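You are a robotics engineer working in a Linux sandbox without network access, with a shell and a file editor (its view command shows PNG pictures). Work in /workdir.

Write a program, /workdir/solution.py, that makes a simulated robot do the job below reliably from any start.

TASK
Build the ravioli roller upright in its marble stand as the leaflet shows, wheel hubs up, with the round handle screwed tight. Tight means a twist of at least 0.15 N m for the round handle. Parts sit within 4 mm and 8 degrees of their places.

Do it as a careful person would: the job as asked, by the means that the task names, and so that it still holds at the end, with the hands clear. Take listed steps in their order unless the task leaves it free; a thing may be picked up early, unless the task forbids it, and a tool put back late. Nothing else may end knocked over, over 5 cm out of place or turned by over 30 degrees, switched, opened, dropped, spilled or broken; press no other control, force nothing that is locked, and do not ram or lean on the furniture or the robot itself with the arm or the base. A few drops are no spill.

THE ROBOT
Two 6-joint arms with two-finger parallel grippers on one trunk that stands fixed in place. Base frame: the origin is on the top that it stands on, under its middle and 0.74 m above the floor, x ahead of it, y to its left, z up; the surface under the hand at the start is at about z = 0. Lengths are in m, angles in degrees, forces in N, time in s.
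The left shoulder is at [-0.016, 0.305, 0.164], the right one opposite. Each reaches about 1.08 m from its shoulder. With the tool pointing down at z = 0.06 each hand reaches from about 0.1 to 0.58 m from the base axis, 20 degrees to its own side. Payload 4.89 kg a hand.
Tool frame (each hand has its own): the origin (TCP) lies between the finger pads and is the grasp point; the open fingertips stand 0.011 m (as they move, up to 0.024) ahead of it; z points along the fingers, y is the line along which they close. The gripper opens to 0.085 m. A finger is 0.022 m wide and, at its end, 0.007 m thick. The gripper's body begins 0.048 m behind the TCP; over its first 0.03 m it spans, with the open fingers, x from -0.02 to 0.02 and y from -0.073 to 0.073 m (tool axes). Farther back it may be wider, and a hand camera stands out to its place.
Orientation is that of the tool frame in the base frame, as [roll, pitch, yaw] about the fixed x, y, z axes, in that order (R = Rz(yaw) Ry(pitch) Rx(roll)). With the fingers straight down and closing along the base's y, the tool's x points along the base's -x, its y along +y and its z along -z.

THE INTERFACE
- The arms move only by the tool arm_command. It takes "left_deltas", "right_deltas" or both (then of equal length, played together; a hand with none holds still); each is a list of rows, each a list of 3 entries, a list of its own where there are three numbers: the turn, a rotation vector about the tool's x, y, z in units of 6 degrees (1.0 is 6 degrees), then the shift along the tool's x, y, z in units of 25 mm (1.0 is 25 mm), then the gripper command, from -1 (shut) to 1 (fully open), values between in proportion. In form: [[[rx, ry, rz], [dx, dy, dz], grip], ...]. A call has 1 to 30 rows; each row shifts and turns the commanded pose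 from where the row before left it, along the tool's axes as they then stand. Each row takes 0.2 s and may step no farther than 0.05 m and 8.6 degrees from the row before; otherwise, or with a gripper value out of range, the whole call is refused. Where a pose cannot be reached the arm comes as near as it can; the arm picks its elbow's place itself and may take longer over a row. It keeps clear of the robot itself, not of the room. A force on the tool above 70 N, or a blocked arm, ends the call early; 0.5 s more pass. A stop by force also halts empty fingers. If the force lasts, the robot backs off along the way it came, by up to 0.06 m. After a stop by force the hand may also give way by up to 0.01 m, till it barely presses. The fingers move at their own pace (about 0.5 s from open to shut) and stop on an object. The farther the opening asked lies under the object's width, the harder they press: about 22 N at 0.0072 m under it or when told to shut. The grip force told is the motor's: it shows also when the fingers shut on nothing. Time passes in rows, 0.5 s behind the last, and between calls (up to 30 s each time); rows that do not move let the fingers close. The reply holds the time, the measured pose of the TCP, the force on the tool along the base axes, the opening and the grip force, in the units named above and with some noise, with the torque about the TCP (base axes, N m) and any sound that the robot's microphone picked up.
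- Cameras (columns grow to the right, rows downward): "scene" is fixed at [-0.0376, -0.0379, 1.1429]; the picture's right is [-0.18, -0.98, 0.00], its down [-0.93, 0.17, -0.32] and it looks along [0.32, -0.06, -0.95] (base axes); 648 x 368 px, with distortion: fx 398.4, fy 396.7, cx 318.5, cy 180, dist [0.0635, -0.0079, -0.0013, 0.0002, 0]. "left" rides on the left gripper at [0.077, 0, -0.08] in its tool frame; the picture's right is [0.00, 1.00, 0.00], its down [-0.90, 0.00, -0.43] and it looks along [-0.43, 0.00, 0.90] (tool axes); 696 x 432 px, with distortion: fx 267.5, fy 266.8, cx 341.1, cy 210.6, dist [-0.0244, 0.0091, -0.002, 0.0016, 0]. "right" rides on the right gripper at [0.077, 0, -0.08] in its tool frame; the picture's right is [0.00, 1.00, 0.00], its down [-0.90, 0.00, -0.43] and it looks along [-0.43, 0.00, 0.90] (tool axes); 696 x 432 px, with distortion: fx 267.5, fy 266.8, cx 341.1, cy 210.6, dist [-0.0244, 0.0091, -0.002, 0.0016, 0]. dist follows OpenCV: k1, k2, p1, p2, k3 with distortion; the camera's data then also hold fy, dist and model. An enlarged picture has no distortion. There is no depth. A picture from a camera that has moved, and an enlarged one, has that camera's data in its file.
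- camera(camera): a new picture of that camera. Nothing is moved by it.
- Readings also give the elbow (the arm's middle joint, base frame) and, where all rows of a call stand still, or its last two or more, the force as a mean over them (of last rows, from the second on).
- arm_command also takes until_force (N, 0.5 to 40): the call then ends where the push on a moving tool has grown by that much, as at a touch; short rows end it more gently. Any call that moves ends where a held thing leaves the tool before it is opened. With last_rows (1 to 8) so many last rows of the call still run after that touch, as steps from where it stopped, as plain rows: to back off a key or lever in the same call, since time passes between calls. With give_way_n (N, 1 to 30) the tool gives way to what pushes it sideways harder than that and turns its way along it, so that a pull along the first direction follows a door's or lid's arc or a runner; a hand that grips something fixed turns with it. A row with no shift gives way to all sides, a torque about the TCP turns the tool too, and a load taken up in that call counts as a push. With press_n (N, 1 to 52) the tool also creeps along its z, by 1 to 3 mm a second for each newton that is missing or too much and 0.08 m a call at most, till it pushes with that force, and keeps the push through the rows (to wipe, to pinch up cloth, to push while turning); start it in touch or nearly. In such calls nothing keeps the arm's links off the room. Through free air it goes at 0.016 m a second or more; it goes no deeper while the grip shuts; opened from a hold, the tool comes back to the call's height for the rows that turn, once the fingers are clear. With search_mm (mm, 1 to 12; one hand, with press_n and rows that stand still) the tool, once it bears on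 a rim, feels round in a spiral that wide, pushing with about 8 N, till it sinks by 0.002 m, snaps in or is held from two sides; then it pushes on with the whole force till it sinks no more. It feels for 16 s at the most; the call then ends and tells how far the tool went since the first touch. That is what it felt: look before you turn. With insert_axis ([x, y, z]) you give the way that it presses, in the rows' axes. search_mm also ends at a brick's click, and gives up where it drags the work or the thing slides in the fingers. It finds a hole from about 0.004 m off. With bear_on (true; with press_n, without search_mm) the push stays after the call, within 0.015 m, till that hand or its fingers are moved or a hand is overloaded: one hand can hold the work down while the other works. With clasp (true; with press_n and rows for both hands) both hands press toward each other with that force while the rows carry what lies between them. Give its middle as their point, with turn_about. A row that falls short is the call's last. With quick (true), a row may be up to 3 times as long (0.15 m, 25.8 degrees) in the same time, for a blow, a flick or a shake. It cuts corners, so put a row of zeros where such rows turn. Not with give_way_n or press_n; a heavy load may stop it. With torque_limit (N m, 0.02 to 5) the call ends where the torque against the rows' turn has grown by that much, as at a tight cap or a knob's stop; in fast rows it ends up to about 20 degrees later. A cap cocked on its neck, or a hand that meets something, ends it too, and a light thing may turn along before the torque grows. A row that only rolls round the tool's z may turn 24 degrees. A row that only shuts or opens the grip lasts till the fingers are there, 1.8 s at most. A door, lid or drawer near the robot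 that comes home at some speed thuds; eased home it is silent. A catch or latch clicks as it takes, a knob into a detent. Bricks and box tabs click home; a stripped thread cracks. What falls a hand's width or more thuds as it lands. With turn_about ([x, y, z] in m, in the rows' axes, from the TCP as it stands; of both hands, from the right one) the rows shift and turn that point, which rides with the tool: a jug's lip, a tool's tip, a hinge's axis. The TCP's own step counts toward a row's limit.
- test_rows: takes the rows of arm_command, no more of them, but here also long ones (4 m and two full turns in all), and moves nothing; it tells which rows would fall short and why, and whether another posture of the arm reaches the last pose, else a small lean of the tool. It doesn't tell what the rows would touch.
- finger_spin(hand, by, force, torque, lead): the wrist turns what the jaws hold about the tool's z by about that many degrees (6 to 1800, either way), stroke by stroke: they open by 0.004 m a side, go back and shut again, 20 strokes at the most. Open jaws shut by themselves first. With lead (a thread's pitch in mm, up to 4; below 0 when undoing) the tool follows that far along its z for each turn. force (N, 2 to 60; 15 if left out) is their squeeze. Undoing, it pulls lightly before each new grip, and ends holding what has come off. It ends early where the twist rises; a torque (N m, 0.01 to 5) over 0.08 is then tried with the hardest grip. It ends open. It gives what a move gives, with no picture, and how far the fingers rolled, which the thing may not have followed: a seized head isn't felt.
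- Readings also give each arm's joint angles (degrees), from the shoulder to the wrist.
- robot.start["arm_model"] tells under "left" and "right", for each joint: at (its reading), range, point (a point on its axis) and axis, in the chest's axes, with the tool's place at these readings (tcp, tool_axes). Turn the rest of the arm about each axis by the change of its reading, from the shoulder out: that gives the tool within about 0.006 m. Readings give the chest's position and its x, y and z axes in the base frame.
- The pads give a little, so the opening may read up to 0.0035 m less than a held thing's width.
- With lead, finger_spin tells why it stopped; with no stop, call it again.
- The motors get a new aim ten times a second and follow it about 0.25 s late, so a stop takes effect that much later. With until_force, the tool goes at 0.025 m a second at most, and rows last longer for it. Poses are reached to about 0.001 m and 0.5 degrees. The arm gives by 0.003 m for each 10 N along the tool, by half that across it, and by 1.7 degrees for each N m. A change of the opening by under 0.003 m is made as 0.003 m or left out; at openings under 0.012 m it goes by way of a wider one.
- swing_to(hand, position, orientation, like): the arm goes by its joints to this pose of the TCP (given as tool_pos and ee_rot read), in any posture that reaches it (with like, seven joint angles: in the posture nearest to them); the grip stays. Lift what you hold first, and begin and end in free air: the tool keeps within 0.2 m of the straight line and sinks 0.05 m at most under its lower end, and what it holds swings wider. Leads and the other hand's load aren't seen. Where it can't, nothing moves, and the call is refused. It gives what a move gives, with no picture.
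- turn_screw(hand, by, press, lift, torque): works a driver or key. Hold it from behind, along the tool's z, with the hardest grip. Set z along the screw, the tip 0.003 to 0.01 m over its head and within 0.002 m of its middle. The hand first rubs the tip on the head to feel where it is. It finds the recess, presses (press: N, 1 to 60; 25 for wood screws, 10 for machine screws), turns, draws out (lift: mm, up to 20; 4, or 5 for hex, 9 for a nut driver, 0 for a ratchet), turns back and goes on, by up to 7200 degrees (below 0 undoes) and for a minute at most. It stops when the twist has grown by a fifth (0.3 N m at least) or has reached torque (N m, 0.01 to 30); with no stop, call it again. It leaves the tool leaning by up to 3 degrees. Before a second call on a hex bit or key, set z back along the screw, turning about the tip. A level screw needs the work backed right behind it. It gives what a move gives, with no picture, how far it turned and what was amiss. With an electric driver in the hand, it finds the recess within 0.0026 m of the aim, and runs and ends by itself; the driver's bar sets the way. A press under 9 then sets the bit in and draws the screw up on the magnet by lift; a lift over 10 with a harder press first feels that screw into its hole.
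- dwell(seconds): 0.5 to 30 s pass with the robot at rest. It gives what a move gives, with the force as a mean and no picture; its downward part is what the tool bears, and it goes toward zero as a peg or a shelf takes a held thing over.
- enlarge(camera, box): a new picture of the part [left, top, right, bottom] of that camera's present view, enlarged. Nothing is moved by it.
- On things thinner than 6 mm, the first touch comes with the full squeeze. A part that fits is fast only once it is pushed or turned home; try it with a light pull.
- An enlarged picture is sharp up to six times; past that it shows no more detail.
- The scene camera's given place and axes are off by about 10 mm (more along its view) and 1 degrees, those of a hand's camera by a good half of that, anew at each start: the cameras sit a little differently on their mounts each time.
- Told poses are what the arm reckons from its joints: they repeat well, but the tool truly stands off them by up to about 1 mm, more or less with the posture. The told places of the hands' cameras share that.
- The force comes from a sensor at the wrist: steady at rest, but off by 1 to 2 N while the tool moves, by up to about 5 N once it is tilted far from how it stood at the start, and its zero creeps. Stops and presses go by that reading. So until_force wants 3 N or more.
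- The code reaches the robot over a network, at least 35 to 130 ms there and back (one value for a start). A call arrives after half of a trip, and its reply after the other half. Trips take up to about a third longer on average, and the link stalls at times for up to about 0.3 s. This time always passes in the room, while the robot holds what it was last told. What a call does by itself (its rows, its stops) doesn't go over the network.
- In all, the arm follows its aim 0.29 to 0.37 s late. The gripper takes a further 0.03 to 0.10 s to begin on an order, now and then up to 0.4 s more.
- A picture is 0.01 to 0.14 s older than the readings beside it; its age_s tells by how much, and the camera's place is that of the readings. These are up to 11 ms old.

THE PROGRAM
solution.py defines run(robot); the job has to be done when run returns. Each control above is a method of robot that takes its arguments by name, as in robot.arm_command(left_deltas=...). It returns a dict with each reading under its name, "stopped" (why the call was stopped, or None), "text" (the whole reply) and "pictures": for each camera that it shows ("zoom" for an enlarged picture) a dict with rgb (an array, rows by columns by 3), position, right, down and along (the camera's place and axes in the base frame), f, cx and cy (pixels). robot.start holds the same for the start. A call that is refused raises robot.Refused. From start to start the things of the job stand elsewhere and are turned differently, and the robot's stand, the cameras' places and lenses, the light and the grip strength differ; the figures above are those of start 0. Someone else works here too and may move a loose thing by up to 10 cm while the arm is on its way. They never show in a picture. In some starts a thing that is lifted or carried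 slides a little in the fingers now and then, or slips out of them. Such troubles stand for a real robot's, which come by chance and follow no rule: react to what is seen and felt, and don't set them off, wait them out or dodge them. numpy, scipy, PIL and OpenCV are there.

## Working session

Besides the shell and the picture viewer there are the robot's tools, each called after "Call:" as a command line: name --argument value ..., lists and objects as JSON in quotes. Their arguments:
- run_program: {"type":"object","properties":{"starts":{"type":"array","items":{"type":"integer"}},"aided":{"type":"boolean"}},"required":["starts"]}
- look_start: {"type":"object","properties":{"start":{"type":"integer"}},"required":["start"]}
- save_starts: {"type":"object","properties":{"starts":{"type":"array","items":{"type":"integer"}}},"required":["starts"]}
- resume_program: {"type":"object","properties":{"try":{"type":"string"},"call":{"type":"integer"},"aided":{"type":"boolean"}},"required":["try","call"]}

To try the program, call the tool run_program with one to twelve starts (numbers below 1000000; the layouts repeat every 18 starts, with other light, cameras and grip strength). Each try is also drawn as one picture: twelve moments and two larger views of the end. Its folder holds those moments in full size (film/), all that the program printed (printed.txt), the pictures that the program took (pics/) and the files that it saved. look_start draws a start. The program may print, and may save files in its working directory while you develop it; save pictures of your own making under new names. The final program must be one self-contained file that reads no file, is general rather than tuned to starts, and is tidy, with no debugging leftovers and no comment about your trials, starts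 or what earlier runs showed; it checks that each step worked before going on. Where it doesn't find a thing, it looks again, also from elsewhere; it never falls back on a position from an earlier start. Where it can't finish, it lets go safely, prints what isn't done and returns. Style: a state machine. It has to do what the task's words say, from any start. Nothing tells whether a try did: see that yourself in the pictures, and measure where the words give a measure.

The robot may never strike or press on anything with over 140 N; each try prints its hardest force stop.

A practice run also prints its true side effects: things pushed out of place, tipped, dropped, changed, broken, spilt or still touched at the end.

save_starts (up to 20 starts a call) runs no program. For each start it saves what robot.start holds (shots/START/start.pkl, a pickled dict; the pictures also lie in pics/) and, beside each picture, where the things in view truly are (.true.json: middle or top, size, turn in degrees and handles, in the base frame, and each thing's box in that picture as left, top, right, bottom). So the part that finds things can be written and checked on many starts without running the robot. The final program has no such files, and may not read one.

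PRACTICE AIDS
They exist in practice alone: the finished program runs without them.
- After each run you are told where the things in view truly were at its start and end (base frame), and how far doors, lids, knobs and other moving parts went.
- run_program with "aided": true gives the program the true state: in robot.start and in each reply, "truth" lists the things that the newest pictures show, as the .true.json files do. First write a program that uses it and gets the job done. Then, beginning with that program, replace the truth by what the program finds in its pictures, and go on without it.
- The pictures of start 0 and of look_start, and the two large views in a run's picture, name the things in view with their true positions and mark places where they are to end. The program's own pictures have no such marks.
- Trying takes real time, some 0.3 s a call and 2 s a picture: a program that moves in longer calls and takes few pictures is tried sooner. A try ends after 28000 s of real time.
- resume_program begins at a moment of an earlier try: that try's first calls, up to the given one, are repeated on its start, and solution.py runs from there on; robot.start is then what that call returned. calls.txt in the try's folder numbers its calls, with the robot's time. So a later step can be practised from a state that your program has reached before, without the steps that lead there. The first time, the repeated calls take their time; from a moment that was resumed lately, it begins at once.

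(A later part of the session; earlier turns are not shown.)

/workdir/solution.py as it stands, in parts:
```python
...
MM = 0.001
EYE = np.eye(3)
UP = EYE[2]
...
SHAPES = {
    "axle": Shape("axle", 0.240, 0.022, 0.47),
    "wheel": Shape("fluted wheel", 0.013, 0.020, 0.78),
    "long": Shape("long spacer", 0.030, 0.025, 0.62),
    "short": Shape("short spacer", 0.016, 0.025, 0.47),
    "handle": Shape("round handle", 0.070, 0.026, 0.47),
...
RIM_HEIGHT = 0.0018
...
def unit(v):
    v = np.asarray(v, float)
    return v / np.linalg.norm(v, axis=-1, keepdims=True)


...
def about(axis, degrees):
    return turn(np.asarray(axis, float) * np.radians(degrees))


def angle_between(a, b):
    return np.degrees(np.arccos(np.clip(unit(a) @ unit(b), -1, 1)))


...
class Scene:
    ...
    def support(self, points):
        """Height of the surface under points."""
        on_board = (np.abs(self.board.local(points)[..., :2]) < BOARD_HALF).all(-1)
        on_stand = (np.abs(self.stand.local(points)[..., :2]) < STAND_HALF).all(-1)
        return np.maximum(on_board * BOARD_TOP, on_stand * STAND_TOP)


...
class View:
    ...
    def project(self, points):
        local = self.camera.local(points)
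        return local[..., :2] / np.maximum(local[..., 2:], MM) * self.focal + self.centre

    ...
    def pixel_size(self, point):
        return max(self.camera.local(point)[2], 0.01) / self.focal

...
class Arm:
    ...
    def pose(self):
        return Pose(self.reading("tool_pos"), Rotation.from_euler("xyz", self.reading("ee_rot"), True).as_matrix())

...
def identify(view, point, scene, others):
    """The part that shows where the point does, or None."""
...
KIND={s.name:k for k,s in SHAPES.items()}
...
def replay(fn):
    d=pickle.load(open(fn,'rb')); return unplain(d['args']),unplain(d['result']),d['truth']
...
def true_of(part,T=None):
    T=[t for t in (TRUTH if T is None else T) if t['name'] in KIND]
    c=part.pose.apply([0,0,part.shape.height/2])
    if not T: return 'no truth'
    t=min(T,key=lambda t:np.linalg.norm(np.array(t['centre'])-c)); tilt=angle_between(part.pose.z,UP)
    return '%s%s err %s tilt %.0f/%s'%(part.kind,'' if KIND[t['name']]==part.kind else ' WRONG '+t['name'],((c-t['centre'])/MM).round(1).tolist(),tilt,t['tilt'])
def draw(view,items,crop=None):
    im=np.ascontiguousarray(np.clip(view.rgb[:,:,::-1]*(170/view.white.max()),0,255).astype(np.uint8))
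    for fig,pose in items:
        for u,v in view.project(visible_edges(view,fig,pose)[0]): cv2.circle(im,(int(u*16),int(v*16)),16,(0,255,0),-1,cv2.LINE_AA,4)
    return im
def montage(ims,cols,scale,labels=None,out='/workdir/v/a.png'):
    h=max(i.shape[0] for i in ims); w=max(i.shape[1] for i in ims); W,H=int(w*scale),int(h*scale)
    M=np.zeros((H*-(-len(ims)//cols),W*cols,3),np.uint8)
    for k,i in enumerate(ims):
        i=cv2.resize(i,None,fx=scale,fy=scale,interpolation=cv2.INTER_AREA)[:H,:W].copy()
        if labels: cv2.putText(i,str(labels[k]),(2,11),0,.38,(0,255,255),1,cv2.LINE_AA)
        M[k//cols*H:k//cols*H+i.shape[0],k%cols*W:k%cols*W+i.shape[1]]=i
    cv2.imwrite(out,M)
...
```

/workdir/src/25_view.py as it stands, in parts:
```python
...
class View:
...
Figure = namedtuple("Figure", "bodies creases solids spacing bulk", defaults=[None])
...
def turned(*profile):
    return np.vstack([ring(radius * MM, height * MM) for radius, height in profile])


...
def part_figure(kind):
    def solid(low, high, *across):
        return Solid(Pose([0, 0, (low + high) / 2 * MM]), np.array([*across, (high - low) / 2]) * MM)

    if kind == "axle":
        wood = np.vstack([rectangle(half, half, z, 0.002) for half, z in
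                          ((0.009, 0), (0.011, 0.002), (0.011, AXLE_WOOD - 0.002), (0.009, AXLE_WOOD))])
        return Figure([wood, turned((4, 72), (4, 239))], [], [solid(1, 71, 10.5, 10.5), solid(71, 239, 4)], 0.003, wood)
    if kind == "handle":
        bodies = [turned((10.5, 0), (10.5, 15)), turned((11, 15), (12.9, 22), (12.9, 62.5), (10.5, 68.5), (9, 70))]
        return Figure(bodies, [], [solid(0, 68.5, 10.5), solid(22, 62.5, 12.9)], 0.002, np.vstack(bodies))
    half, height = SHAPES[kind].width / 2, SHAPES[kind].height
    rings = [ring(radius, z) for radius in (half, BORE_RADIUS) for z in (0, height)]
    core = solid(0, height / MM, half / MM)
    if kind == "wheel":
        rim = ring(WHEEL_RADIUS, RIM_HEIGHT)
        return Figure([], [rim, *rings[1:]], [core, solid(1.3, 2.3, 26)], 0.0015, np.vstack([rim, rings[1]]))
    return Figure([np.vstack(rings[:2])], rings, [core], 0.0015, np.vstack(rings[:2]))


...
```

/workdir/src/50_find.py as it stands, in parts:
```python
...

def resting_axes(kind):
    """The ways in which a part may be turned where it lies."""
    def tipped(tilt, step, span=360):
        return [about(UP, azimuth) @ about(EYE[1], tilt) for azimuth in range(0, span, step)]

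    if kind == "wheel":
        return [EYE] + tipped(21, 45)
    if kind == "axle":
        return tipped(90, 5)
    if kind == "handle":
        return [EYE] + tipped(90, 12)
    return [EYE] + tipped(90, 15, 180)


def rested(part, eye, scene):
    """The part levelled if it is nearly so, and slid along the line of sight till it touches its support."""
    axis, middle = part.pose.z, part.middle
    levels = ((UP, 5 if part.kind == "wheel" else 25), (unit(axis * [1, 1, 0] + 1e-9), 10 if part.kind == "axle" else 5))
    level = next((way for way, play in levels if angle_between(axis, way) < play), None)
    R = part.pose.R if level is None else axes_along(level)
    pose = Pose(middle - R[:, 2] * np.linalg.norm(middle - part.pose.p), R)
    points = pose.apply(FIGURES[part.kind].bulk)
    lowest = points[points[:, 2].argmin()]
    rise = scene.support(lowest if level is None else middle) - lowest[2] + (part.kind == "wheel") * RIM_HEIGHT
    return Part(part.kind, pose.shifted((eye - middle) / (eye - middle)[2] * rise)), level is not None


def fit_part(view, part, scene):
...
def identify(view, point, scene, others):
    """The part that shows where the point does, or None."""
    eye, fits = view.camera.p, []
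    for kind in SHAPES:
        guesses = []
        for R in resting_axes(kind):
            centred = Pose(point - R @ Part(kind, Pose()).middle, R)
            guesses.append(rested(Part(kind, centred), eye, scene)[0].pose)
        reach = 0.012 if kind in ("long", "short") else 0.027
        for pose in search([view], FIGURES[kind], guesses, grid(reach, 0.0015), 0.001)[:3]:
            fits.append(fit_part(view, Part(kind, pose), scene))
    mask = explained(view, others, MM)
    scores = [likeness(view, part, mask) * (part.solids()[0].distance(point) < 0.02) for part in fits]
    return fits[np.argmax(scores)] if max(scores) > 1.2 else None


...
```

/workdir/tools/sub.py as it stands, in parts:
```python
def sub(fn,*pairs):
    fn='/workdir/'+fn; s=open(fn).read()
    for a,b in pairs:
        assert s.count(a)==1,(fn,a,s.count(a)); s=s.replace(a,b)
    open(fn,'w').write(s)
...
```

```bash
cd /workdir && cat exp/dev.py exp/e10.py x.sh; cat tools/sub.py tools/dry.py; ls runs
```

```text
# ======== development helpers
import pickle, time, os, copyreg, sys
KIND={s.name:k for k,s in SHAPES.items()}
def _view_state(self):
    d={k:v for k,v in self.__dict__.items() if k not in ('smoothed','colours','rgb')}; d['png']=cv2.imencode('.png',self.rgb)[1]; return d
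def _view_set(self,d):
    self.__dict__.update(d); self.rgb=cv2.imdecode(d['png'],1); self.smoothed={}
View.__getstate__=_view_state; View.__setstate__=_view_set
def plain(x):
    if isinstance(x,(Pose,Part,Solid,Scene)): return ('@',type(x).__name__,plain(x.__dict__))
    if isinstance(x,View): return ('@','View',plain(_view_state(x)))
    if isinstance(x,Shape): return ('@','Shape',x.name)
    if isinstance(x,dict): return {k:plain(v) for k,v in x.items()}
    if isinstance(x,(list,tuple)): return [plain(v) for v in x]
    return x
def unplain(x):
    if isinstance(x,tuple):
        if x[1]=='Shape': return SHAPES[KIND[x[2]]]
        o=object.__new__(globals()[x[1]]); d=unplain(x[2])
        if x[1]=='View': _view_set(o,d)
        else: o.__dict__.update(d)
        return o
    if isinstance(x,dict): return {k:unplain(v) for k,v in x.items()}
    if isinstance(x,list): return [unplain(v) for v in x]
    return x
TRUTH=[]; NLOG=[0]
def recorded(name):
    f=globals()[name]
    def g(*a):
        before=plain(a); t=time.process_time(); r=f(*a); NLOG[0]+=1; os.makedirs('rec',exist_ok=True)
        pickle.dump(dict(args=before,result=plain(r),truth=list(TRUTH),cpu=time.process_time()-t),open(f'rec/{NLOG[0]:03d}_{name}.pkl','wb')); return r
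    globals()[name]=g
def replay(fn):
    d=pickle.load(open(fn,'rb')); return unplain(d['args']),unplain(d['result']),d['truth']
def tap(robot):
    f=robot.enlarge
    def g(**k):
        r=f(**k); TRUTH[:]=r.get('truth') or []; return r
    robot.enlarge=g
def true_of(part,T=None):
    T=[t for t in (TRUTH if T is None else T) if t['name'] in KIND]
    c=part.pose.apply([0,0,part.shape.height/2])
    if not T: return 'no truth'
    t=min(T,key=lambda t:np.linalg.norm(np.array(t['centre'])-c)); tilt=angle_between(part.pose.z,UP)
    return '%s%s err %s tilt %.0f/%s'%(part.kind,'' if KIND[t['name']]==part.kind else ' WRONG '+t['name'],((c-t['centre'])/MM).round(1).tolist(),tilt,t['tilt'])
def draw(view,items,crop=None):
    im=np.ascontiguousarray(np.clip(view.rgb[:,:,::-1]*(170/view.white.max()),0,255).astype(np.uint8))
    for fig,pose in items:
        for u,v in view.project(visible_edges(view,fig,pose)[0]): cv2.circle(im,(int(u*16),int(v*16)),16,(0,255,0),-1,cv2.LINE_AA,4)
    return im
def montage(ims,cols,scale,labels=None,out='/workdir/v/a.png'):
    h=max(i.shape[0] for i in ims); w=max(i.shape[1] for i in ims); W,H=int(w*scale),int(h*scale)
    M=np.zeros((H*-(-len(ims)//cols),W*cols,3),np.uint8)
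    for k,i in enumerate(ims):
        i=cv2.resize(i,None,fx=scale,fy=scale,interpolation=cv2.INTER_AREA)[:H,:W].copy()
        if labels: cv2.putText(i,str(labels[k]),(2,11),0,.38,(0,255,255),1,cv2.LINE_AA)
        M[k//cols*H:k//cols*H+i.shape[0],k%cols*W:k%cols*W+i.shape[1]]=i
    cv2.imwrite(out,M)
def make(robot):
    for h in HANDS:
        if h not in robot.start['pictures']: robot.start['pictures'][h]=robot.camera(camera=h)['pictures'][h]
    sc=Scene(); rd=dict(robot.start); A={h:Arm(robot,h,sc,rd) for h in HANDS}
    A['left'].other,A['right'].other=A['right'],A['left']
    return sc,A
def begin(A):
    for a in A.values():
        p=a.pose; a.straight(Pose([p.p[0],p.p[1],.40],p.R),.04); a.straight(Pose([min(p.p[0],.48),p.p[1],.40],p.R),.04)

# ======== logged run
LOGF=[None]
def log(*a):
    if LOGF[0] is None: LOGF[0]=open('log.txt','w')
    print(*a,file=LOGF[0],flush=True)
_print=print
def fmt(v,k=1): return np.round(np.asarray(v,float)/MM,k).tolist()
def run(robot):
    for n in ('identify','fit_held','locate_tip','locate_on_rod','locate_board','locate_stand'): recorded(n)
    tap(robot)
    job=Job(robot); rd=job.arm.readings
    def wrap(name):
        f=getattr(job,name)
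        def g():
            t=time.process_time()
            log('== %s t=%.0f rec=%d built=%d'%(name,rd['time_s'],NLOG[0],len(job.scene.built)))
            try: r=f()
            except Exception as e:
                log('   !!',type(e).__name__,e); raise
            finally:
                if time.process_time()-t>8: log('   cpu %.0f'%(time.process_time()-t))
            if name=='survey':
                for p in job.scene.loose: log('   ',fmt(p.middle,0),true_of(p) if TRUTH else p.kind)
                log('    clutter',[fmt(c.pose.p,0) for c in job.scene.clutter])
            if name in('choose','approach') and r in (State.APPROACH,State.GRASP):
                p=job.pick; log('   ',p.arm.hand,true_of(p.part) if TRUTH and name=='approach' else p.part.kind,fmt(p.part.middle,0),'lean',p.grip.lean,'cost %.1f'%p.cost,'spot',job.spot and fmt(job.spot.target.p,0))
            if name=='choose': pickle.dump(plain(job.scene),open('rec/%03d_scene.pk'%NLOG[0],'wb'))
            return r
        setattr(job,name,g)
    for s in State:
        if s is not State.END: wrap(s.name.lower())
    feel=Arm.feel
    def feel2(self,goal,*a):
        r=feel(self,goal,*a); log('    feel z %.1f left %s F %s open %.1f %s'%(self.pose.p[2]/MM,fmt(self.pose.p-goal.p),self.reading('wrist_force').round(0).tolist(),self.opening/MM,(r or '')[:30])); return r
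    Arm.feel=feel2
    mh=globals()['measure_held']
    def mh2(arm):
        old=arm.in_hand; mh(arm); d=arm.in_hand.apply([0,0,arm.held.shape.height/2])-old.apply([0,0,arm.held.shape.height/2])
        log('    held moved',fmt(d),'turn',np.degrees(turn_of(arm.in_hand.R@old.R.T)).round(1).tolist(),true_of(Part(arm.held.kind,arm.pose@arm.in_hand)) if TRUTH else '')
    globals()['measure_held']=mh2
    call=Arm.call; CL=open('calls.log','w')
    def call2(self,control,**k):
        r=call(self,control,**k)
        T=[t for t in r.get('truth') or [] if t['name']=='marble stand']
        print('%.1f'%r['time_s'],self.hand,control,len(k.get(self.hand+'_deltas',())),'p',fmt(self.pose.p),'F',self.reading('wrist_force').round(1).tolist(),'T',self.reading('wrist_torque').round(2).tolist(),'open %.1f'%(self.opening/MM),'grip',self.reading('finger_force'),r['stopped'] or '',[x for x in r['text'].split('\n') if 'sound' in x or 'heard' in x or 'thud' in x] or '',file=CL,flush=True)
        if control=='finger_spin': log('    spin',r.get('fingers rolled'),r['stopped'],'z %.1f'%(self.pose.p[2]/MM))
        return r
    Arm.call=call2
    for n in ('locate_tip','locate_on_rod'):
        def w(f,n=n):
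            def g(v,x):
                r=f(v,x)
                log('   ',n,None if r is None else fmt(r-x) if n=='locate_tip' else fmt(r.p-x.pose.p)); return r
            return g
        globals()[n]=w(globals()[n])
    job.run()
    log('end t=%.0f'%rd['time_s'])
#!/bin/bash
cd /workdir; cat src/[1-8]*.py exp/dev.py exp/$1.py > solution.py
def sub(fn,*pairs):
    fn='/workdir/'+fn; s=open(fn).read()
    for a,b in pairs:
        assert s.count(a)==1,(fn,a,s.count(a)); s=s.replace(a,b)
    open(fn,'w').write(s)
def between(fn,a,b,new):
    fn='/workdir/'+fn; s=open(fn).read(); i=s.index(a); j=s.index(b,i) if b else len(s)
    open(fn,'w').write(s[:i]+new+s[j:])
# planning dry run on a recorded scene: dry.py scene.pk ...
import sys,glob; sys.path.insert(0,'/workdir'); sys.path.insert(0,'/workdir/tools')
import solution as S
from solution import *
from why import why
class Rob:
    class Refused(Exception): pass
    start=pickle.load(open('/workdir/shots/0/start.pkl','rb'))
def put(arm,q):
    P=tool_pose(arm.hand,q); r=arm.readings; h=arm.hand
    r[h+'_tool_pos']=P.p; r[h+'_ee_rot']=Rotation.from_matrix(P.R).as_euler('xyz',True); r[h+'_joint angles']=np.insert(q,2,0)
def load(fn):
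    job=Job(Rob()); sc=unplain(pickle.load(open(fn,'rb'))) if isinstance(fn,str) else fn
    job.scene.__dict__.update(sc.__dict__)
    for a in job.arms: put(a,PARKED); a.calibrated=True
    return job
def go(arm,q,paths):
    if paths:
        if joint_distance(arm.other.joints,PARKED)>3:
            o=arm.other
            if plan_path(o.hand,o.joints,PARKED,o.spheres(),o.obstacles(other_parked=False),o.rng) is None: return 'NOPARK'
        if plan_path(arm.hand,arm.joints,q,arm.spheres(),arm.obstacles(),arm.rng) is None: put(arm.other,PARKED); put(arm,q); return 'NOPATH'
    put(arm.other,PARKED); put(arm,q); return ''
def dry(job,paths=True):
    sc=job.scene; out=[]
    for n in range(30):
        if len(sc.built)==len(LEAFLET): return True,out
        keep=list(sc.loose)
        try: st=job.choose()
        except Setback as e: st=None
        if st is not State.APPROACH: sc.loose=keep; out.append('FAIL '+job.due); return False,out
        p=job.pick; arm=job.arm=p.arm; arm.readings[arm.hand+'_opening']=p.grip.width+FINGER_PLAY
        a=go(arm,p.joints,paths); sc.loose.remove(p.part); arm.held,arm.in_hand=p.part,p.grip.in_hand; arm.readings[arm.hand+'_opening']=p.grip.width
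        place=job.spot or building_places(arm,p.part,p.grip)[0]
        b=go(arm,place.joints,paths); arm.held=None
        put(arm,inverse(arm.hand,[(place.target@p.grip.in_hand.inverse()).shifted(place.way_out)])[0])
        out.append('%s%s%d%s(%.1f)%s%s'%(arm.hand[0].upper(),p.part.kind[0],p.grip.lean,'>' if job.spot else '',p.cost,a,b))
        if job.spot: sc.loose.append(Part(p.part.kind,place.target))
        else: job.count_built()
    return False,out
if __name__=='__main__':
    for f in sys.argv[1:]:
        t=time.time(); ok,out=dry(load(f)); print(f.split('/')[-3] if f.count('/')>1 else f,ok,' '.join(out),'%.0fs'%(time.time()-t))
002_start1
003_start12
004_start12
005_start9
006_start11
006_start8
007_start13
008_start13
009_start13
010_start13
011_start13
012_start13
012_start4
013_start13
013_start4
014_start29
015_start29
016_start4
017_start0
017_start1
017_start2
017_start3
018_start11
018_start18
018_start5
018_start6
018_start7
019_start11
020_start11
```

```bash
cd /workdir && cat tools/ov.py tools/reid.py; tail -50 runs/017_start0/log.txt | cut -c1-170; ls runs/017_start0/rec | tail -30 | tr '\n' ' '
```

```text
# overlays of recorded vision calls: ov.py cols scale [redo] files...
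import sys; sys.path.insert(0,'/workdir')
import solution
from solution import *
cols,scale=int(sys.argv[1]),float(sys.argv[2]); fs=sys.argv[3:]; redo=fs[0]=='redo'; fs=fs[redo:]
ims=[];lab=[]
for f in fs:
    a,r,T=replay(f); name=f.split('/')[-1][4:-4]; tag=f.split('/')[-3].split('start')[1]+':'+f.split('/')[-1][:3]+' '
    if redo: r=getattr(solution,name)(*a)
    v=a[0][-1] if isinstance(a[0],list) else a[0]
    if name=='identify':
        it=[(FIGURES[r.kind],r.pose)] if r else []; l=true_of(r,T)+' L%.2f'%likeness(v,r,explained(v,a[3],MM)) if r else 'none'
    elif name in('fit_held','locate_on_rod'):
        it=[(FIGURES[a[1].kind],r or a[1].pose)]; l=true_of(Part(a[1].kind,r),T) if r else 'none'
    elif name=='locate_tip':
        it=[(TIP_FIGURE,Pose(a[1] if r is None else r))]; l='none' if r is None else str(fmt(r-a[1]))
    elif name=='refit': it=[(Figure(*a[1]),r or a[2])]; l='ok' if r else 'none'
    elif name=='locate_board': it=[(BOARD_FIGURE,r)] if r else []; l='ok' if r else 'none'
    elif name=='locate_stand': it=[(STAND_FIGURE,r)] if r else []; l='ok' if r else 'none'
    ims.append(draw(v,it)); lab.append(tag+l+(' e%.2f'%edge_score([v],*it[0]) if it else ''))
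montage(ims,cols,scale,lab)
# re-run recorded identify calls and print the margins between kinds
import sys; sys.path.insert(0,'/workdir')
import solution as S
from solution import *
L=[]; f0=S.likeness
def lk(v,p,o):
    r=f0(v,p,o); L.append((r,p)); return r
S.likeness=lk
for f in sys.argv[1:]:
    a,r0,T=replay(f); L.clear(); t=time.process_time(); r=identify(*a); t=time.process_time()-t
    L.sort(key=lambda x:-x[0]); b=L[0][1]; other=next(((s,p) for s,p in L if p.kind!=b.kind or abs(p.pose.z@b.pose.z)<.9 or (p.kind=='handle' and p.pose.z@b.pose.z<0)),(0,b))
    print(f.split('/')[-3][-8:],f.split('/')[-1][:3],true_of(r,T) if r else 'none','d%.2f'%np.linalg.norm(a[0].camera.p-a[1]),'L%.2f'%L[0][0],'next %s %.2f'%(other[1].kind,other[0]),'hue %.2f'%np.median(a[0].colours[1][a[0].cover(b.pose.apply(FIGURES[b.kind].bulk))&(a[0].colours[0]>.2)]),'%.1fs'%t)
   !! Setback the fluted wheel does not come to its seat
== recover t=819 rec=98 built=1
== thread t=826 rec=98 built=1
    held moved [0.0, 0.0, -0.1] turn [-0.0, -0.1, 0.0] 
    locate_tip [3.5, 1.0, 0.0]
    feel z 283.4 left [-0.5, 0.9, 0.4] F [-0.0, 2.0, -1.0] open 18.5 
    feel z 119.1 left [-0.8, 0.2, 0.1] F [-0.0, 2.0, -2.0] open 18.5 
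    held moved [-0.0, 0.0, 0.1] turn [0.2, 0.2, 0.2] 
    feel z 118.8 left [0.3, 0.1, -0.3] F [0.0, 2.0, -2.0] open 18.5 
    held moved [-0.1, 0.0, 0.1] turn [-0.0, -0.2, 0.0] 
    feel z 118.7 left [-0.1, -0.9, -0.6] F [-0.0, 1.0, -1.0] open 18.5 
    held moved [0.0, 0.0, 0.0] turn [-0.0, -0.0, -0.0] 
    feel z 119.8 left [-0.8, 0.5, 0.5] F [-0.0, 2.0, -2.0] open 18.5 
    held moved [0.1, -0.0, -0.1] turn [0.1, 0.2, 0.2] 
    feel z 118.5 left [0.5, 0.5, -0.6] F [0.0, 2.0, -1.0] open 18.5 
    held moved [-0.1, 0.0, 0.0] turn [-0.0, -0.1, 0.0] 
    feel z 119.3 left [0.1, -0.8, 0.1] F [-0.0, 2.0, -1.0] open 18.5 
    held moved [0.0, 0.0, -0.0] turn [-0.0, -0.0, 0.0] 
    feel z 119.5 left [-0.4, 0.3, 0.3] F [-0.0, 2.0, -1.0] open 18.5 
    held moved [0.1, -0.0, -0.1] turn [0.1, 0.2, 0.1] 
    feel z 119.3 left [-0.2, 0.1, 0.2] F [0.0, 2.0, -2.0] open 18.5 
    held moved [-0.0, 0.0, 0.0] turn [-0.0, -0.1, 0.0] 
   !! Setback the fluted wheel does not come to its seat
== recover t=865 rec=108 built=1
== thread t=872 rec=108 built=1
    held moved [0.1, -0.1, -0.2] turn [-0.0, -0.1, 0.1] 
    locate_tip None
== find_stand t=879 rec=110 built=1
   !! Setback the stand is not to be seen
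== recover t=906 rec=110 built=1
== thread t=907 rec=110 built=1
    held moved [0.0, -0.0, -0.1] turn [0.1, -0.0, 0.1] 
    locate_tip None
== find_stand t=915 rec=112 built=1
   !! Setback the stand is not to be seen
== recover t=939 rec=112 built=1
== thread t=940 rec=112 built=1
    held moved [-0.2, 0.0, 0.8] turn [-0.1, 2.8, -0.0] 
    locate_tip None
== find_stand t=948 rec=114 built=1
   !! Setback the stand is not to be seen
== recover t=971 rec=114 built=1
== thread t=972 rec=114 built=1
   !! Setback the fluted wheel can't be put in its place as it is held
== finish t=972 rec=114 built=1
== recover t=972 rec=114 built=1
== set_down t=973 rec=114 built=1
    held moved [-0.1, -0.0, 0.2] turn [-0.1, 0.3, -0.0] 
    feel z 41.6 left [0.2, 0.0, 4.2] F [-1.0, -2.0, -1.0] open 18.5 stopped in row 8 (left hand): 
end t=993
086_fit_held.pkl 087_fit_held.pkl 088_locate_tip.pkl 089_fit_held.pkl 090_locate_tip.pkl 091_fit_held.pkl 092_fit_held.pkl 093_fit_held.pkl 094_fit_held.pkl 095_fit_held.pkl 096_fit_held.pkl 097_fit_held.pkl 098_fit_held.pkl 099_fit_held.pkl 100_locate_tip.pkl 101_fit_held.pkl 102_fit_held.pkl 103_fit_held.pkl 104_fit_held.pkl 105_fit_held.pkl 106_fit_held.pkl 107_fit_held.pkl 108_fit_held.pkl 109_fit_held.pkl 110_locate_tip.pkl 111_fit_held.pkl 112_locate_tip.pkl 113_fit_held.pkl 114_locate_tip.pkl 115_fit_held.pkl 
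```

```bash
cd /workdir && cat > /tmp/f.py <<'E'
import sys,glob; sys.path.insert(0,'/workdir')
import solution as S
from solution import *
for f in sorted(glob.glob('runs/017_start0/rec/*identify.pkl')):
    a,r,T=replay(f)
    for t in T:
        if t['name']=='fluted wheel' and t['tilt']>100 and np.linalg.norm(np.array(t['centre'])-a[1])<.04: print(f,t['centre'],t['tilt'],r and true_of(r,T), np.linalg.norm(a[0].camera.p-a[1]))
E
python /tmp/f.py; grep -n "rec=" runs/017_start0/log.txt | head -60 | cut -c1-60 | paste - - -
```

```text
runs/017_start0/rec/069_identify.pkl [0.016, 0.198, 0.007] 180 wheel err [1.0, -0.4, 5.5] tilt 12/180 0.5505324337226671
runs/017_start0/rec/071_identify.pkl [0.016, 0.198, 0.007] 180 wheel err [0.0, -0.4, 4.5] tilt 10/180 0.18623688717843348
1:== raise_hands t=0 rec=0 built=0	2:== find_stand t=5 rec=0 built=0	3:== calibrate t=32 rec=0 built=0
4:== calibrate t=70 rec=1 built=0	5:== survey t=105 rec=2 built=0	19:== choose t=141 rec=19 built=0
21:== approach t=141 rec=19 built=0	23:== grasp t=151 rec=20 built=0	25:== plant_axle t=162 rec=20 built=0
29:== recover t=175 rec=22 built=0	30:== plant_axle t=177 rec=22 built=0	34:== recover t=183 rec=24 built=0
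35:== plant_axle t=185 rec=24 built=0	39:== recover t=192 rec=26 built=0	40:== plant_axle t=194 rec=26 built=0
54:== choose t=229 rec=32 built=1	56:== approach t=229 rec=32 built=1	58:== grasp t=239 rec=33 built=1
60:== thread t=252 rec=33 built=1	63:== find_stand t=257 rec=35 built=1	65:== recover t=281 rec=35 built=1
66:== thread t=282 rec=35 built=1	69:== find_stand t=290 rec=37 built=1	70:== thread t=314 rec=37 built=1
73:== find_stand t=322 rec=39 built=1	74:== thread t=331 rec=39 built=1	77:== find_stand t=341 rec=41 built=1
78:== thread t=357 rec=41 built=1	81:== find_stand t=366 rec=43 built=1	83:== recover t=390 rec=43 built=1
84:== thread t=391 rec=43 built=1	87:== find_stand t=399 rec=45 built=1	88:== thread t=419 rec=45 built=1
91:== find_stand t=427 rec=47 built=1	92:== thread t=451 rec=47 built=1	94:== recover t=460 rec=47 built=1
95:== survey t=460 rec=47 built=1	107:== choose t=464 rec=49 built=1	109:== approach t=464 rec=49 built=1
111:== grasp t=473 rec=50 built=1	113:== thread t=485 rec=50 built=1	134:== recover t=519 rec=60 built=1
135:== thread t=526 rec=60 built=1	138:== find_stand t=532 rec=62 built=1	139:== thread t=556 rec=62 built=1
142:== find_stand t=564 rec=64 built=1	143:== thread t=588 rec=64 built=1	146:== find_stand t=597 rec=66 built=1
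148:== recover t=601 rec=66 built=1	149:== survey t=602 rec=66 built=1	162:== choose t=613 rec=70 built=1
164:== approach t=613 rec=70 built=1	166:== grasp t=624 rec=71 built=1	169:== recover t=634 rec=71 built=1
170:== choose t=635 rec=71 built=1	172:== approach t=635 rec=71 built=1	174:== grasp t=641 rec=72 built=1
176:== thread t=652 rec=72 built=1	179:== find_stand t=656 rec=74 built=1	180:== thread t=676 rec=74 built=1
```

```bash
cd /workdir && python tools/ov.py 4 0.5 runs/017_start0/rec/069_identify.pkl runs/017_start0/rec/071_identify.pkl runs/017_start0/rec/033_identify.pkl runs/017_start0/rec/050_identify.pkl
```

```text
(no output)
```

View /workdir/v/a.png

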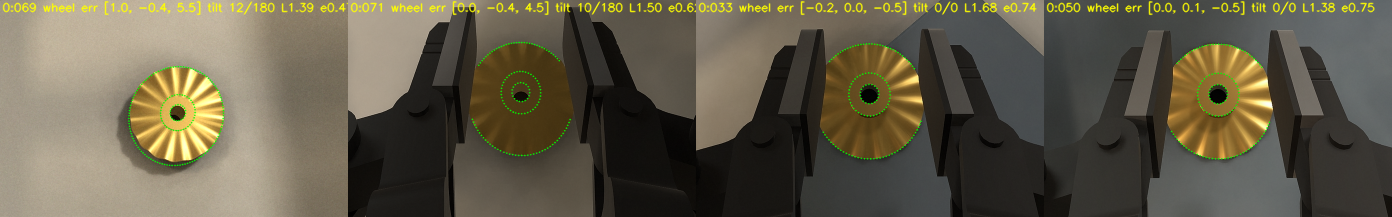

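```bash
cd /workdir && cat > /tmp/f.py <<'E'
import sys,glob; sys.path.insert(0,'/workdir')
import solution as S
from solution import *
ims=[]
for f in ['017_start0/rec/069','017_start0/rec/071','017_start0/rec/033']:
    a,r,T=replay('runs/'+f+'_identify.pkl'); v=a[0]
    c=v.project(a[1]); R=int(0.036/v.pixel_size(a[1])); x,y=int(c[0]),int(c[1])
    im=draw(v,[]); im=cv2.getRectSubPix(im,(2*R,2*R),(x,y)); ims.append(cv2.resize(im,(400,400)))
    print(angle_between(v.camera.p-a[1],UP), v.pixel_size(a[1])/MM)
montage(ims,3,1)
E
python /tmp/f.py
```

```text
24.153062204486673 0.2982139807908452
16.619271895260667 0.2595193304529359
8.209929693818669 0.24903801788750574
```

View /workdir/v/a.png

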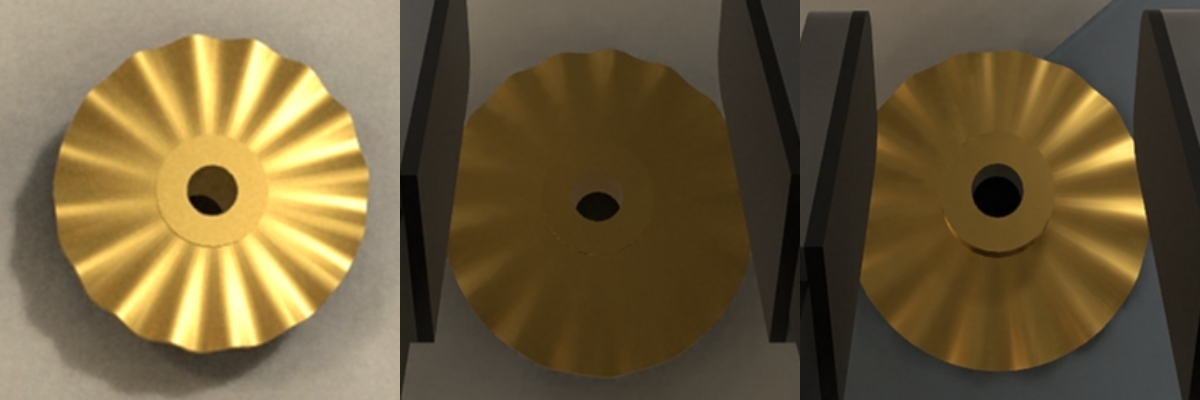

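```bash
cd /workdir && cat > /tmp/ed.py <<'E'
import sys; sys.path.insert(0,'/workdir/tools')
from sub import *
sub('src/25_view.py',
('''bodies = [turned((10.5, 0), (10.5, 15)), turned((11, 15), (12.9, 22), (12.9, 62.5), (10.5, 68.5), (9, 70))]
        return Figure(bodies, [], [solid(0, 68.5, 10.5), solid(22, 62.5, 12.9)], 0.002, np.vstack(bodies))''',
'''bodies = [turned((10.5, 0), (10.5, 15)), turned((11.3, 15), (13, 22), (13, 62.5), (10.8, 68.5), (9, 70))]
        return Figure(bodies, [], [solid(0, 68.5, 10.5), solid(22, 62.5, 13)], 0.002, np.vstack(bodies))'''),
('[rim, *rings[1:]]','[rim, *rings]'))
sub('src/50_find.py',
('''def resting_axes(kind):
    """The ways in which a part may be turned where it lies."""
    def tipped(tilt, step, span=360):
        return [about(UP, azimuth) @ about(EYE[1], tilt) for azimuth in range(0, span, step)]

    if kind == "wheel":
        return [EYE] + tipped(21, 45)
    if kind == "axle":
        return tipped(90, 5)
    if kind == "handle":
        return [EYE] + tipped(90, 12)
    return [EYE] + tipped(90, 15, 180)
''','''def tipped(tilt, step=360, span=360):
    return [about(UP, azimuth) @ about(EYE[1], tilt) for azimuth in range(0, span, step)]


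# The ways in which the parts may be turned where they lie.
ATTITUDES = [("axle", tipped(90, 5)), ("handle", [EYE] + tipped(90, 12)),
             ("wheel", [EYE]), ("wheel", tipped(21, 45)), ("wheel", tipped(180)),
             ("long", [EYE] + tipped(90, 15, 180)), ("short", [EYE] + tipped(90, 15, 180))]
'''),
('''    levels = ((UP, 5 if part.kind == "wheel" else 25), (unit(axis * [1, 1, 0] + 1e-9), 10 if part.kind == "axle" else 5))
''','''    levels = ((UP * np.copysign(1, axis[2]), 5 if part.kind == "wheel" else 25),
              (unit(axis * [1, 1, 0] + 1e-9), 10 if part.kind == "axle" else 5))
'''),
('''    rise = scene.support(lowest if level is None else middle) - lowest[2] + (part.kind == "wheel") * RIM_HEIGHT
''','''    rise = scene.support(lowest if level is None else middle) - lowest[2]
    if part.kind == "wheel" and axis[2] > 0:
        rise += RIM_HEIGHT
'''),
('''    for kind in SHAPES:
        guesses = []
        for R in resting_axes(kind):
''','''    for kind, attitudes in ATTITUDES:
        guesses = []
        for R in attitudes:
'''))
E
python /tmp/ed.py; ./x.sh e10
cat > tools/wheels.py <<'E'
# margins between wheel attitudes on recorded identify calls
import sys,glob; sys.path.insert(0,'/workdir')
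import solution as S
from solution import *
from multiprocessing import Pool
L=[]; f0=S.likeness
def lk(v,p,o):
    r=f0(v,p,o); L.append((r,p)); return r
S.likeness=lk
S.ATTITUDES[:]=[a for a in S.ATTITUDES if a[0]=='wheel']
def one(f):
    a,r0,T=replay(f)
    T2=[t for t in T if t['name'] in KIND]
    if not T2: return
    t=min(T2,key=lambda t:np.linalg.norm(np.array(t['centre'])-a[1]))
    if t['name']!='fluted wheel' or np.linalg.norm(np.array(t['centre'])-a[1])>.035: return
    L.clear(); r=identify(*a)
    def cls(p): z=angle_between(p.pose.z,UP); return 0 if z<.1 else 1 if z<90 else 2 if z>179.9 else 3
    b=[max([s for s,p in L if cls(p)==c],default=0) for c in range(4)]
    return f.split('/')[-3][:3]+'_'+f.split('/')[-3].split('start')[1]+':'+f.split('/')[-1][:3],t['tilt'],np.linalg.norm(a[0].camera.p-a[1]),angle_between(a[0].camera.p-a[1],UP),b,(-1 if r is None else angle_between(r.pose.z,UP))
if __name__=='__main__':
    with Pool(os.cpu_count()) as P: R=[r for r in P.map(one,sys.argv[1:]) if r]
    print(len(R))
    for n,t,d,a,b,z in R:
        up=t<90; m=(max(b[:2])-max(b[2:]))*(1 if up else -1)
        if m<.1 or not up or abs(z-t)>4: print(n,'true',t,'got %.0f d%.2f view %.0f'%(z,d,a),np.round(b,2),'margin %.2f'%m)
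E
nproc; export OMP_NUM_THREADS=1; time python tools/wheels.py runs/01[678]_*/rec/*identify.pkl
```

```text
2
126
016_4:004 true 0 got 180 d0.48 view 11 [1.65 1.58 1.69 0.  ] margin -0.04
016_4:005 true 0 got 180 d0.49 view 13 [1.66 1.56 1.68 0.  ] margin -0.02
016_4:006 true 0 got 0 d0.51 view 22 [1.68 1.36 1.66 0.  ] margin 0.02
016_4:007 true 0 got 180 d0.54 view 28 [1.58 1.5  1.64 0.  ] margin -0.06
016_4:008 true 0 got 180 d0.57 view 32 [1.57 1.31 1.62 0.  ] margin -0.05
016_4:022 true 0 got 0 d0.68 view 45 [1.57 0.85 1.5  0.  ] margin 0.07
016_4:024 true 0 got 0 d0.19 view 10 [1.53 1.21 0.   1.45] margin 0.08
016_4:033 true 0 got 0 d0.19 view 9 [1.64 1.32 0.   1.56] margin 0.08
016_4:039 true 0 got 0 d0.19 view 10 [1.63 1.35 0.   1.6 ] margin 0.03
016_4:040 true 0 got 0 d0.61 view 37 [1.62 1.29 1.59 0.  ] margin 0.03
016_4:042 true 0 got 168 d0.19 view 10 [1.41 1.2  0.   1.42] margin -0.01
016_4:043 true 0 got 0 d0.52 view 21 [1.7  1.37 1.66 0.  ] margin 0.04
016_4:046 true 0 got 0 d0.19 view 9 [1.56 1.26 0.   1.52] margin 0.04
016_4:052 true 0 got 0 d0.20 view 10 [1.67 1.31 0.   1.59] margin 0.09
016_4:058 true 0 got 0 d0.19 view 10 [1.59 1.3  0.   1.53] margin 0.06
017_0:004 true 0 got 0 d0.47 view 5 [1.71 1.77 1.75 0.  ] margin 0.02
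017_0:005 true 0 got 180 d0.49 view 17 [1.66 1.35 1.68 0.  ] margin -0.02
017_0:006 true 0 got 0 d0.53 view 27 [1.71 1.37 1.68 0.  ] margin 0.03
017_0:007 true 0 got 180 d0.48 view 8 [1.66 1.58 1.73 0.  ] margin -0.08
017_0:008 true 0 got 180 d0.63 view 40 [1.53 0.   1.54 0.  ] margin -0.01
017_0:033 true 0 got 0 d0.19 view 8 [1.68 1.37 0.   1.65] margin 0.03
017_0:048 true 0 got 180 d0.50 view 20 [1.66 1.34 1.66 0.  ] margin -0.01
017_0:050 true 0 got 168 d0.19 view 8 [1.38 1.15 0.   1.39] margin -0.01
017_0:069 true 180 got 180 d0.55 view 24 [0.82 1.39 1.54 0.  ] margin 0.15
017_0:071 true 180 got 180 d0.19 view 17 [0.   1.5  1.52 0.  ] margin 0.03
017_1:004 true 0 got 0 d0.51 view 23 [1.66 1.31 1.65 0.  ] margin 0.01
017_1:005 true 0 got 180 d0.49 view 14 [1.68 1.54 1.69 0.  ] margin -0.02
017_1:006 true 0 got 1 d0.54 view 28 [1.62 1.69 1.65 0.  ] margin 0.04
017_1:007 true 0 got 180 d0.49 view 15 [1.68 1.6  1.7  0.  ] margin -0.02
017_1:021 true 0 got 0 d0.19 view 7 [1.57 1.31 0.   1.53] margin 0.04
017_1:027 true 0 got 168 d0.19 view 7 [1.47 1.22 0.   1.5 ] margin -0.03
017_1:033 true 0 got 167 d0.19 view 7 [1.4  1.16 0.   1.43] margin -0.03
017_2:005 true 0 got 41 d0.53 view 21 [1.09 1.63 1.37 0.  ] margin 0.26
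017_2:006 true 0 got 180 d0.49 view 7 [1.66 1.68 1.73 0.  ] margin -0.05
017_2:033 true 0 got 169 d0.20 view 9 [1.61 1.35 0.   1.63] margin -0.02
017_2:047 true 0 got 169 d0.20 view 11 [1.56 1.33 0.   1.57] margin -0.01
017_2:062 true 0 got 23 d0.19 view 19 [0.4  1.41 1.26 0.  ] margin 0.16
017_2:063 true 0 got 180 d0.19 view 7 [0.52 1.09 1.24 0.  ] margin -0.15
017_2:064 true 0 got 180 d0.20 view 7 [0.56 1.1  1.31 0.  ] margin -0.21
017_2:065 true 0 got 180 d0.66 view 42 [1.14 1.11 1.35 0.  ] margin -0.21
017_2:068 true 0 got 36 d0.52 view 19 [1.29 1.56 1.49 0.  ] margin 0.07
017_2:070 true 0 got 37 d0.52 view 19 [1.22 1.57 1.5  0.  ] margin 0.07
017_2:072 true 0 got 180 d0.61 view 36 [1.08 1.22 1.33 0.  ] margin -0.10
017_2:074 true 0 got 41 d0.53 view 21 [1.06 1.62 1.31 0.  ] margin 0.31
017_2:076 true 0 got 180 d0.66 view 42 [1.14 1.12 1.32 0.  ] margin -0.17
017_2:079 true 0 got 37 d0.52 view 19 [1.28 1.58 1.51 0.  ] margin 0.07
017_2:081 true 0 got 37 d0.52 view 19 [1.12 1.57 1.5  0.  ] margin 0.07
017_2:083 true 0 got 180 d0.62 view 36 [1.14 1.21 1.36 0.  ] margin -0.15
017_2:086 true 0 got 41 d0.53 view 21 [1.12 1.63 1.39 0.  ] margin 0.24
017_2:088 true 0 got 180 d0.65 view 42 [1.19 1.13 1.34 0.  ] margin -0.15
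017_2:090 true 0 got 37 d0.52 view 19 [1.28 1.57 1.5  0.  ] margin 0.07
017_2:092 true 0 got 37 d0.52 view 19 [1.3  1.58 1.51 0.  ] margin 0.06
017_2:094 true 0 got 180 d0.62 view 36 [1.13 1.18 1.36 0.  ] margin -0.19
017_2:096 true 0 got 180 d0.42 view 1 [0.92 1.18 1.53 0.  ] margin -0.35
017_2:101 true 0 got 180 d0.56 view 28 [1.15 1.43 1.44 0.  ] margin -0.01
017_2:102 true 0 got 41 d0.53 view 21 [1.09 1.62 1.35 0.  ] margin 0.27
017_2:104 true 0 got 180 d0.66 view 42 [1.1  0.8  1.29 0.  ] margin -0.19
017_2:106 true 0 got 37 d0.52 view 19 [1.15 1.57 1.51 0.  ] margin 0.06
017_2:108 true 0 got 37 d0.52 view 19 [1.26 1.57 1.51 0.  ] margin 0.06
017_3:004 true 0 got 180 d0.53 view 22 [1.12 0.   1.39 0.  ] margin -0.28
017_3:005 true 0 got 174 d0.50 view 9 [1.09 1.56 0.   1.59] margin -0.03
017_3:006 true 0 got 180 d0.50 view 14 [1.62 1.56 1.67 0.  ] margin -0.05
017_3:007 true 0 got 0 d0.61 view 36 [1.54 1.31 1.53 0.  ] margin 0.01
017_3:020 true 0 got 180 d0.67 view 41 [1.13 0.82 1.3  0.  ] margin -0.17
017_3:025 true 0 got 36 d0.53 view 19 [1.13 1.56 1.46 0.  ] margin 0.09
017_3:031 true 0 got 0 d0.20 view 10 [1.58 1.35 0.   1.52] margin 0.06
018_11:003 true 0 got 180 d0.50 view 12 [1.66 1.62 1.69 0.  ] margin -0.03
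018_11:004 true 0 got 0 d0.52 view 22 [1.7  1.28 1.66 0.  ] margin 0.04
018_11:005 true 0 got 180 d0.50 view 13 [1.67 1.57 1.71 0.  ] margin -0.04
018_11:006 true 0 got 180 d0.55 view 24 [1.58 1.32 1.61 0.  ] margin -0.03
018_11:020 true 0 got 0 d0.19 view 11 [1.55 1.19 0.   1.49] margin 0.06
018_11:026 true 0 got 0 d0.19 view 11 [1.44 1.14 0.   1.4 ] margin 0.04
018_11:034 true 0 got 0 d0.19 view 11 [1.59 1.61 0.   1.52] margin 0.09
018_11:040 true 0 got 0 d0.19 view 11 [1.45 1.23 0.   1.43] margin 0.02
018_18:003 true 0 got 0 d0.48 view 5 [1.71 1.77 0.   1.76] margin 0.01
018_18:004 true 0 got 180 d0.54 view 27 [1.65 1.38 1.67 0.  ] margin -0.02
018_18:005 true 0 got 180 d0.50 view 17 [1.65 1.57 1.68 0.  ] margin -0.03
018_18:006 true 0 got 2 d0.49 view 9 [1.63 1.72 1.71 0.  ] margin 0.01
018_18:007 true 0 got 180 d0.64 view 40 [1.46 1.24 1.54 0.  ] margin -0.08
018_18:024 true 0 got 0 d0.20 view 9 [1.64 1.36 0.   1.56] margin 0.08
018_18:030 true 0 got 0 d0.20 view 9 [1.57 1.3  0.   1.52] margin 0.05
018_18:036 true 0 got 168 d0.20 view 8 [1.62 1.39 0.   1.63] margin -0.01
018_18:042 true 0 got 168 d0.20 view 9 [1.57 1.33 0.   1.57] margin -0.00
018_18:048 true 0 got 0 d0.20 view 9 [1.64 1.34 0.   1.58] margin 0.06
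018_5:003 true 0 got 180 d0.49 view 12 [1.66 1.6  1.71 0.  ] margin -0.05
018_5:004 true 0 got 0 d0.50 view 17 [1.7  1.59 1.68 0.  ] margin 0.02
018_5:005 true 0 got 180 d0.55 view 29 [1.61 1.38 1.65 0.  ] margin -0.04
018_5:006 true 0 got 180 d0.58 view 33 [1.6  1.43 1.62 0.  ] margin -0.02
018_5:020 true 0 got 169 d0.19 view 11 [1.55 1.28 0.   1.55] margin -0.00
018_5:026 true 0 got 169 d0.19 view 11 [1.42 1.21 0.   1.45] margin -0.03
018_5:032 true 0 got 0 d0.19 view 11 [1.5  1.23 0.   1.47] margin 0.03
018_5:044 true 0 got 0 d0.19 view 11 [1.51 1.2  0.   1.46] margin 0.05
018_6:003 true 0 got 0 d0.51 view 23 [1.67 1.36 1.65 0.  ] margin 0.02
018_6:004 true 0 got 0 d0.48 view 11 [1.71 1.62 1.71 0.  ] margin 0.00
018_6:005 true 0 got 180 d0.49 view 14 [1.66 1.58 1.7  0.  ] margin -0.04
018_6:006 true 0 got 1 d0.47 view 5 [1.69 1.74 0.   1.72] margin 0.02
018_6:007 true 0 got 0 d0.51 view 22 [1.69 1.38 1.67 0.  ] margin 0.02
018_6:021 true 0 got 0 d0.19 view 8 [1.59 1.32 0.   1.57] margin 0.03
018_6:028 true 0 got 0 d0.19 view 9 [1.61 1.3  0.   1.59] margin 0.01
018_6:034 true 0 got 0 d0.19 view 8 [1.66 1.41 0.   1.62] margin 0.04
018_6:040 true 0 got 0 d0.19 view 9 [1.59 1.33 0.   1.58] margin 0.01
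018_6:046 true 0 got 0 d0.19 view 9 [1.58 1.29 0.   1.56] margin 0.01
018_7:003 true 0 got 172 d0.48 view 2 [1.63 0.   0.   1.72] margin -0.09
018_7:004 true 0 got 2 d0.53 view 26 [1.68 1.73 1.64 0.  ] margin 0.09
018_7:005 true 0 got 180 d0.50 view 16 [1.66 1.53 1.68 0.  ] margin -0.02
018_7:006 true 0 got 180 d0.51 view 18 [1.63 1.5  1.65 0.  ] margin -0.02
018_7:020 true 0 got 0 d0.20 view 10 [1.49 1.25 0.   1.48] margin 0.01
018_7:026 true 0 got 0 d0.20 view 10 [1.58 1.24 0.   1.55] margin 0.02
018_7:032 true 0 got 0 d0.20 view 11 [1.58 1.21 0.   1.53] margin 0.05
018_7:038 true 0 got 0 d0.20 view 10 [1.57 1.26 0.   1.52] margin 0.06
real	0m36.021s
user	0m59.865s
sys	0m1.270s
```

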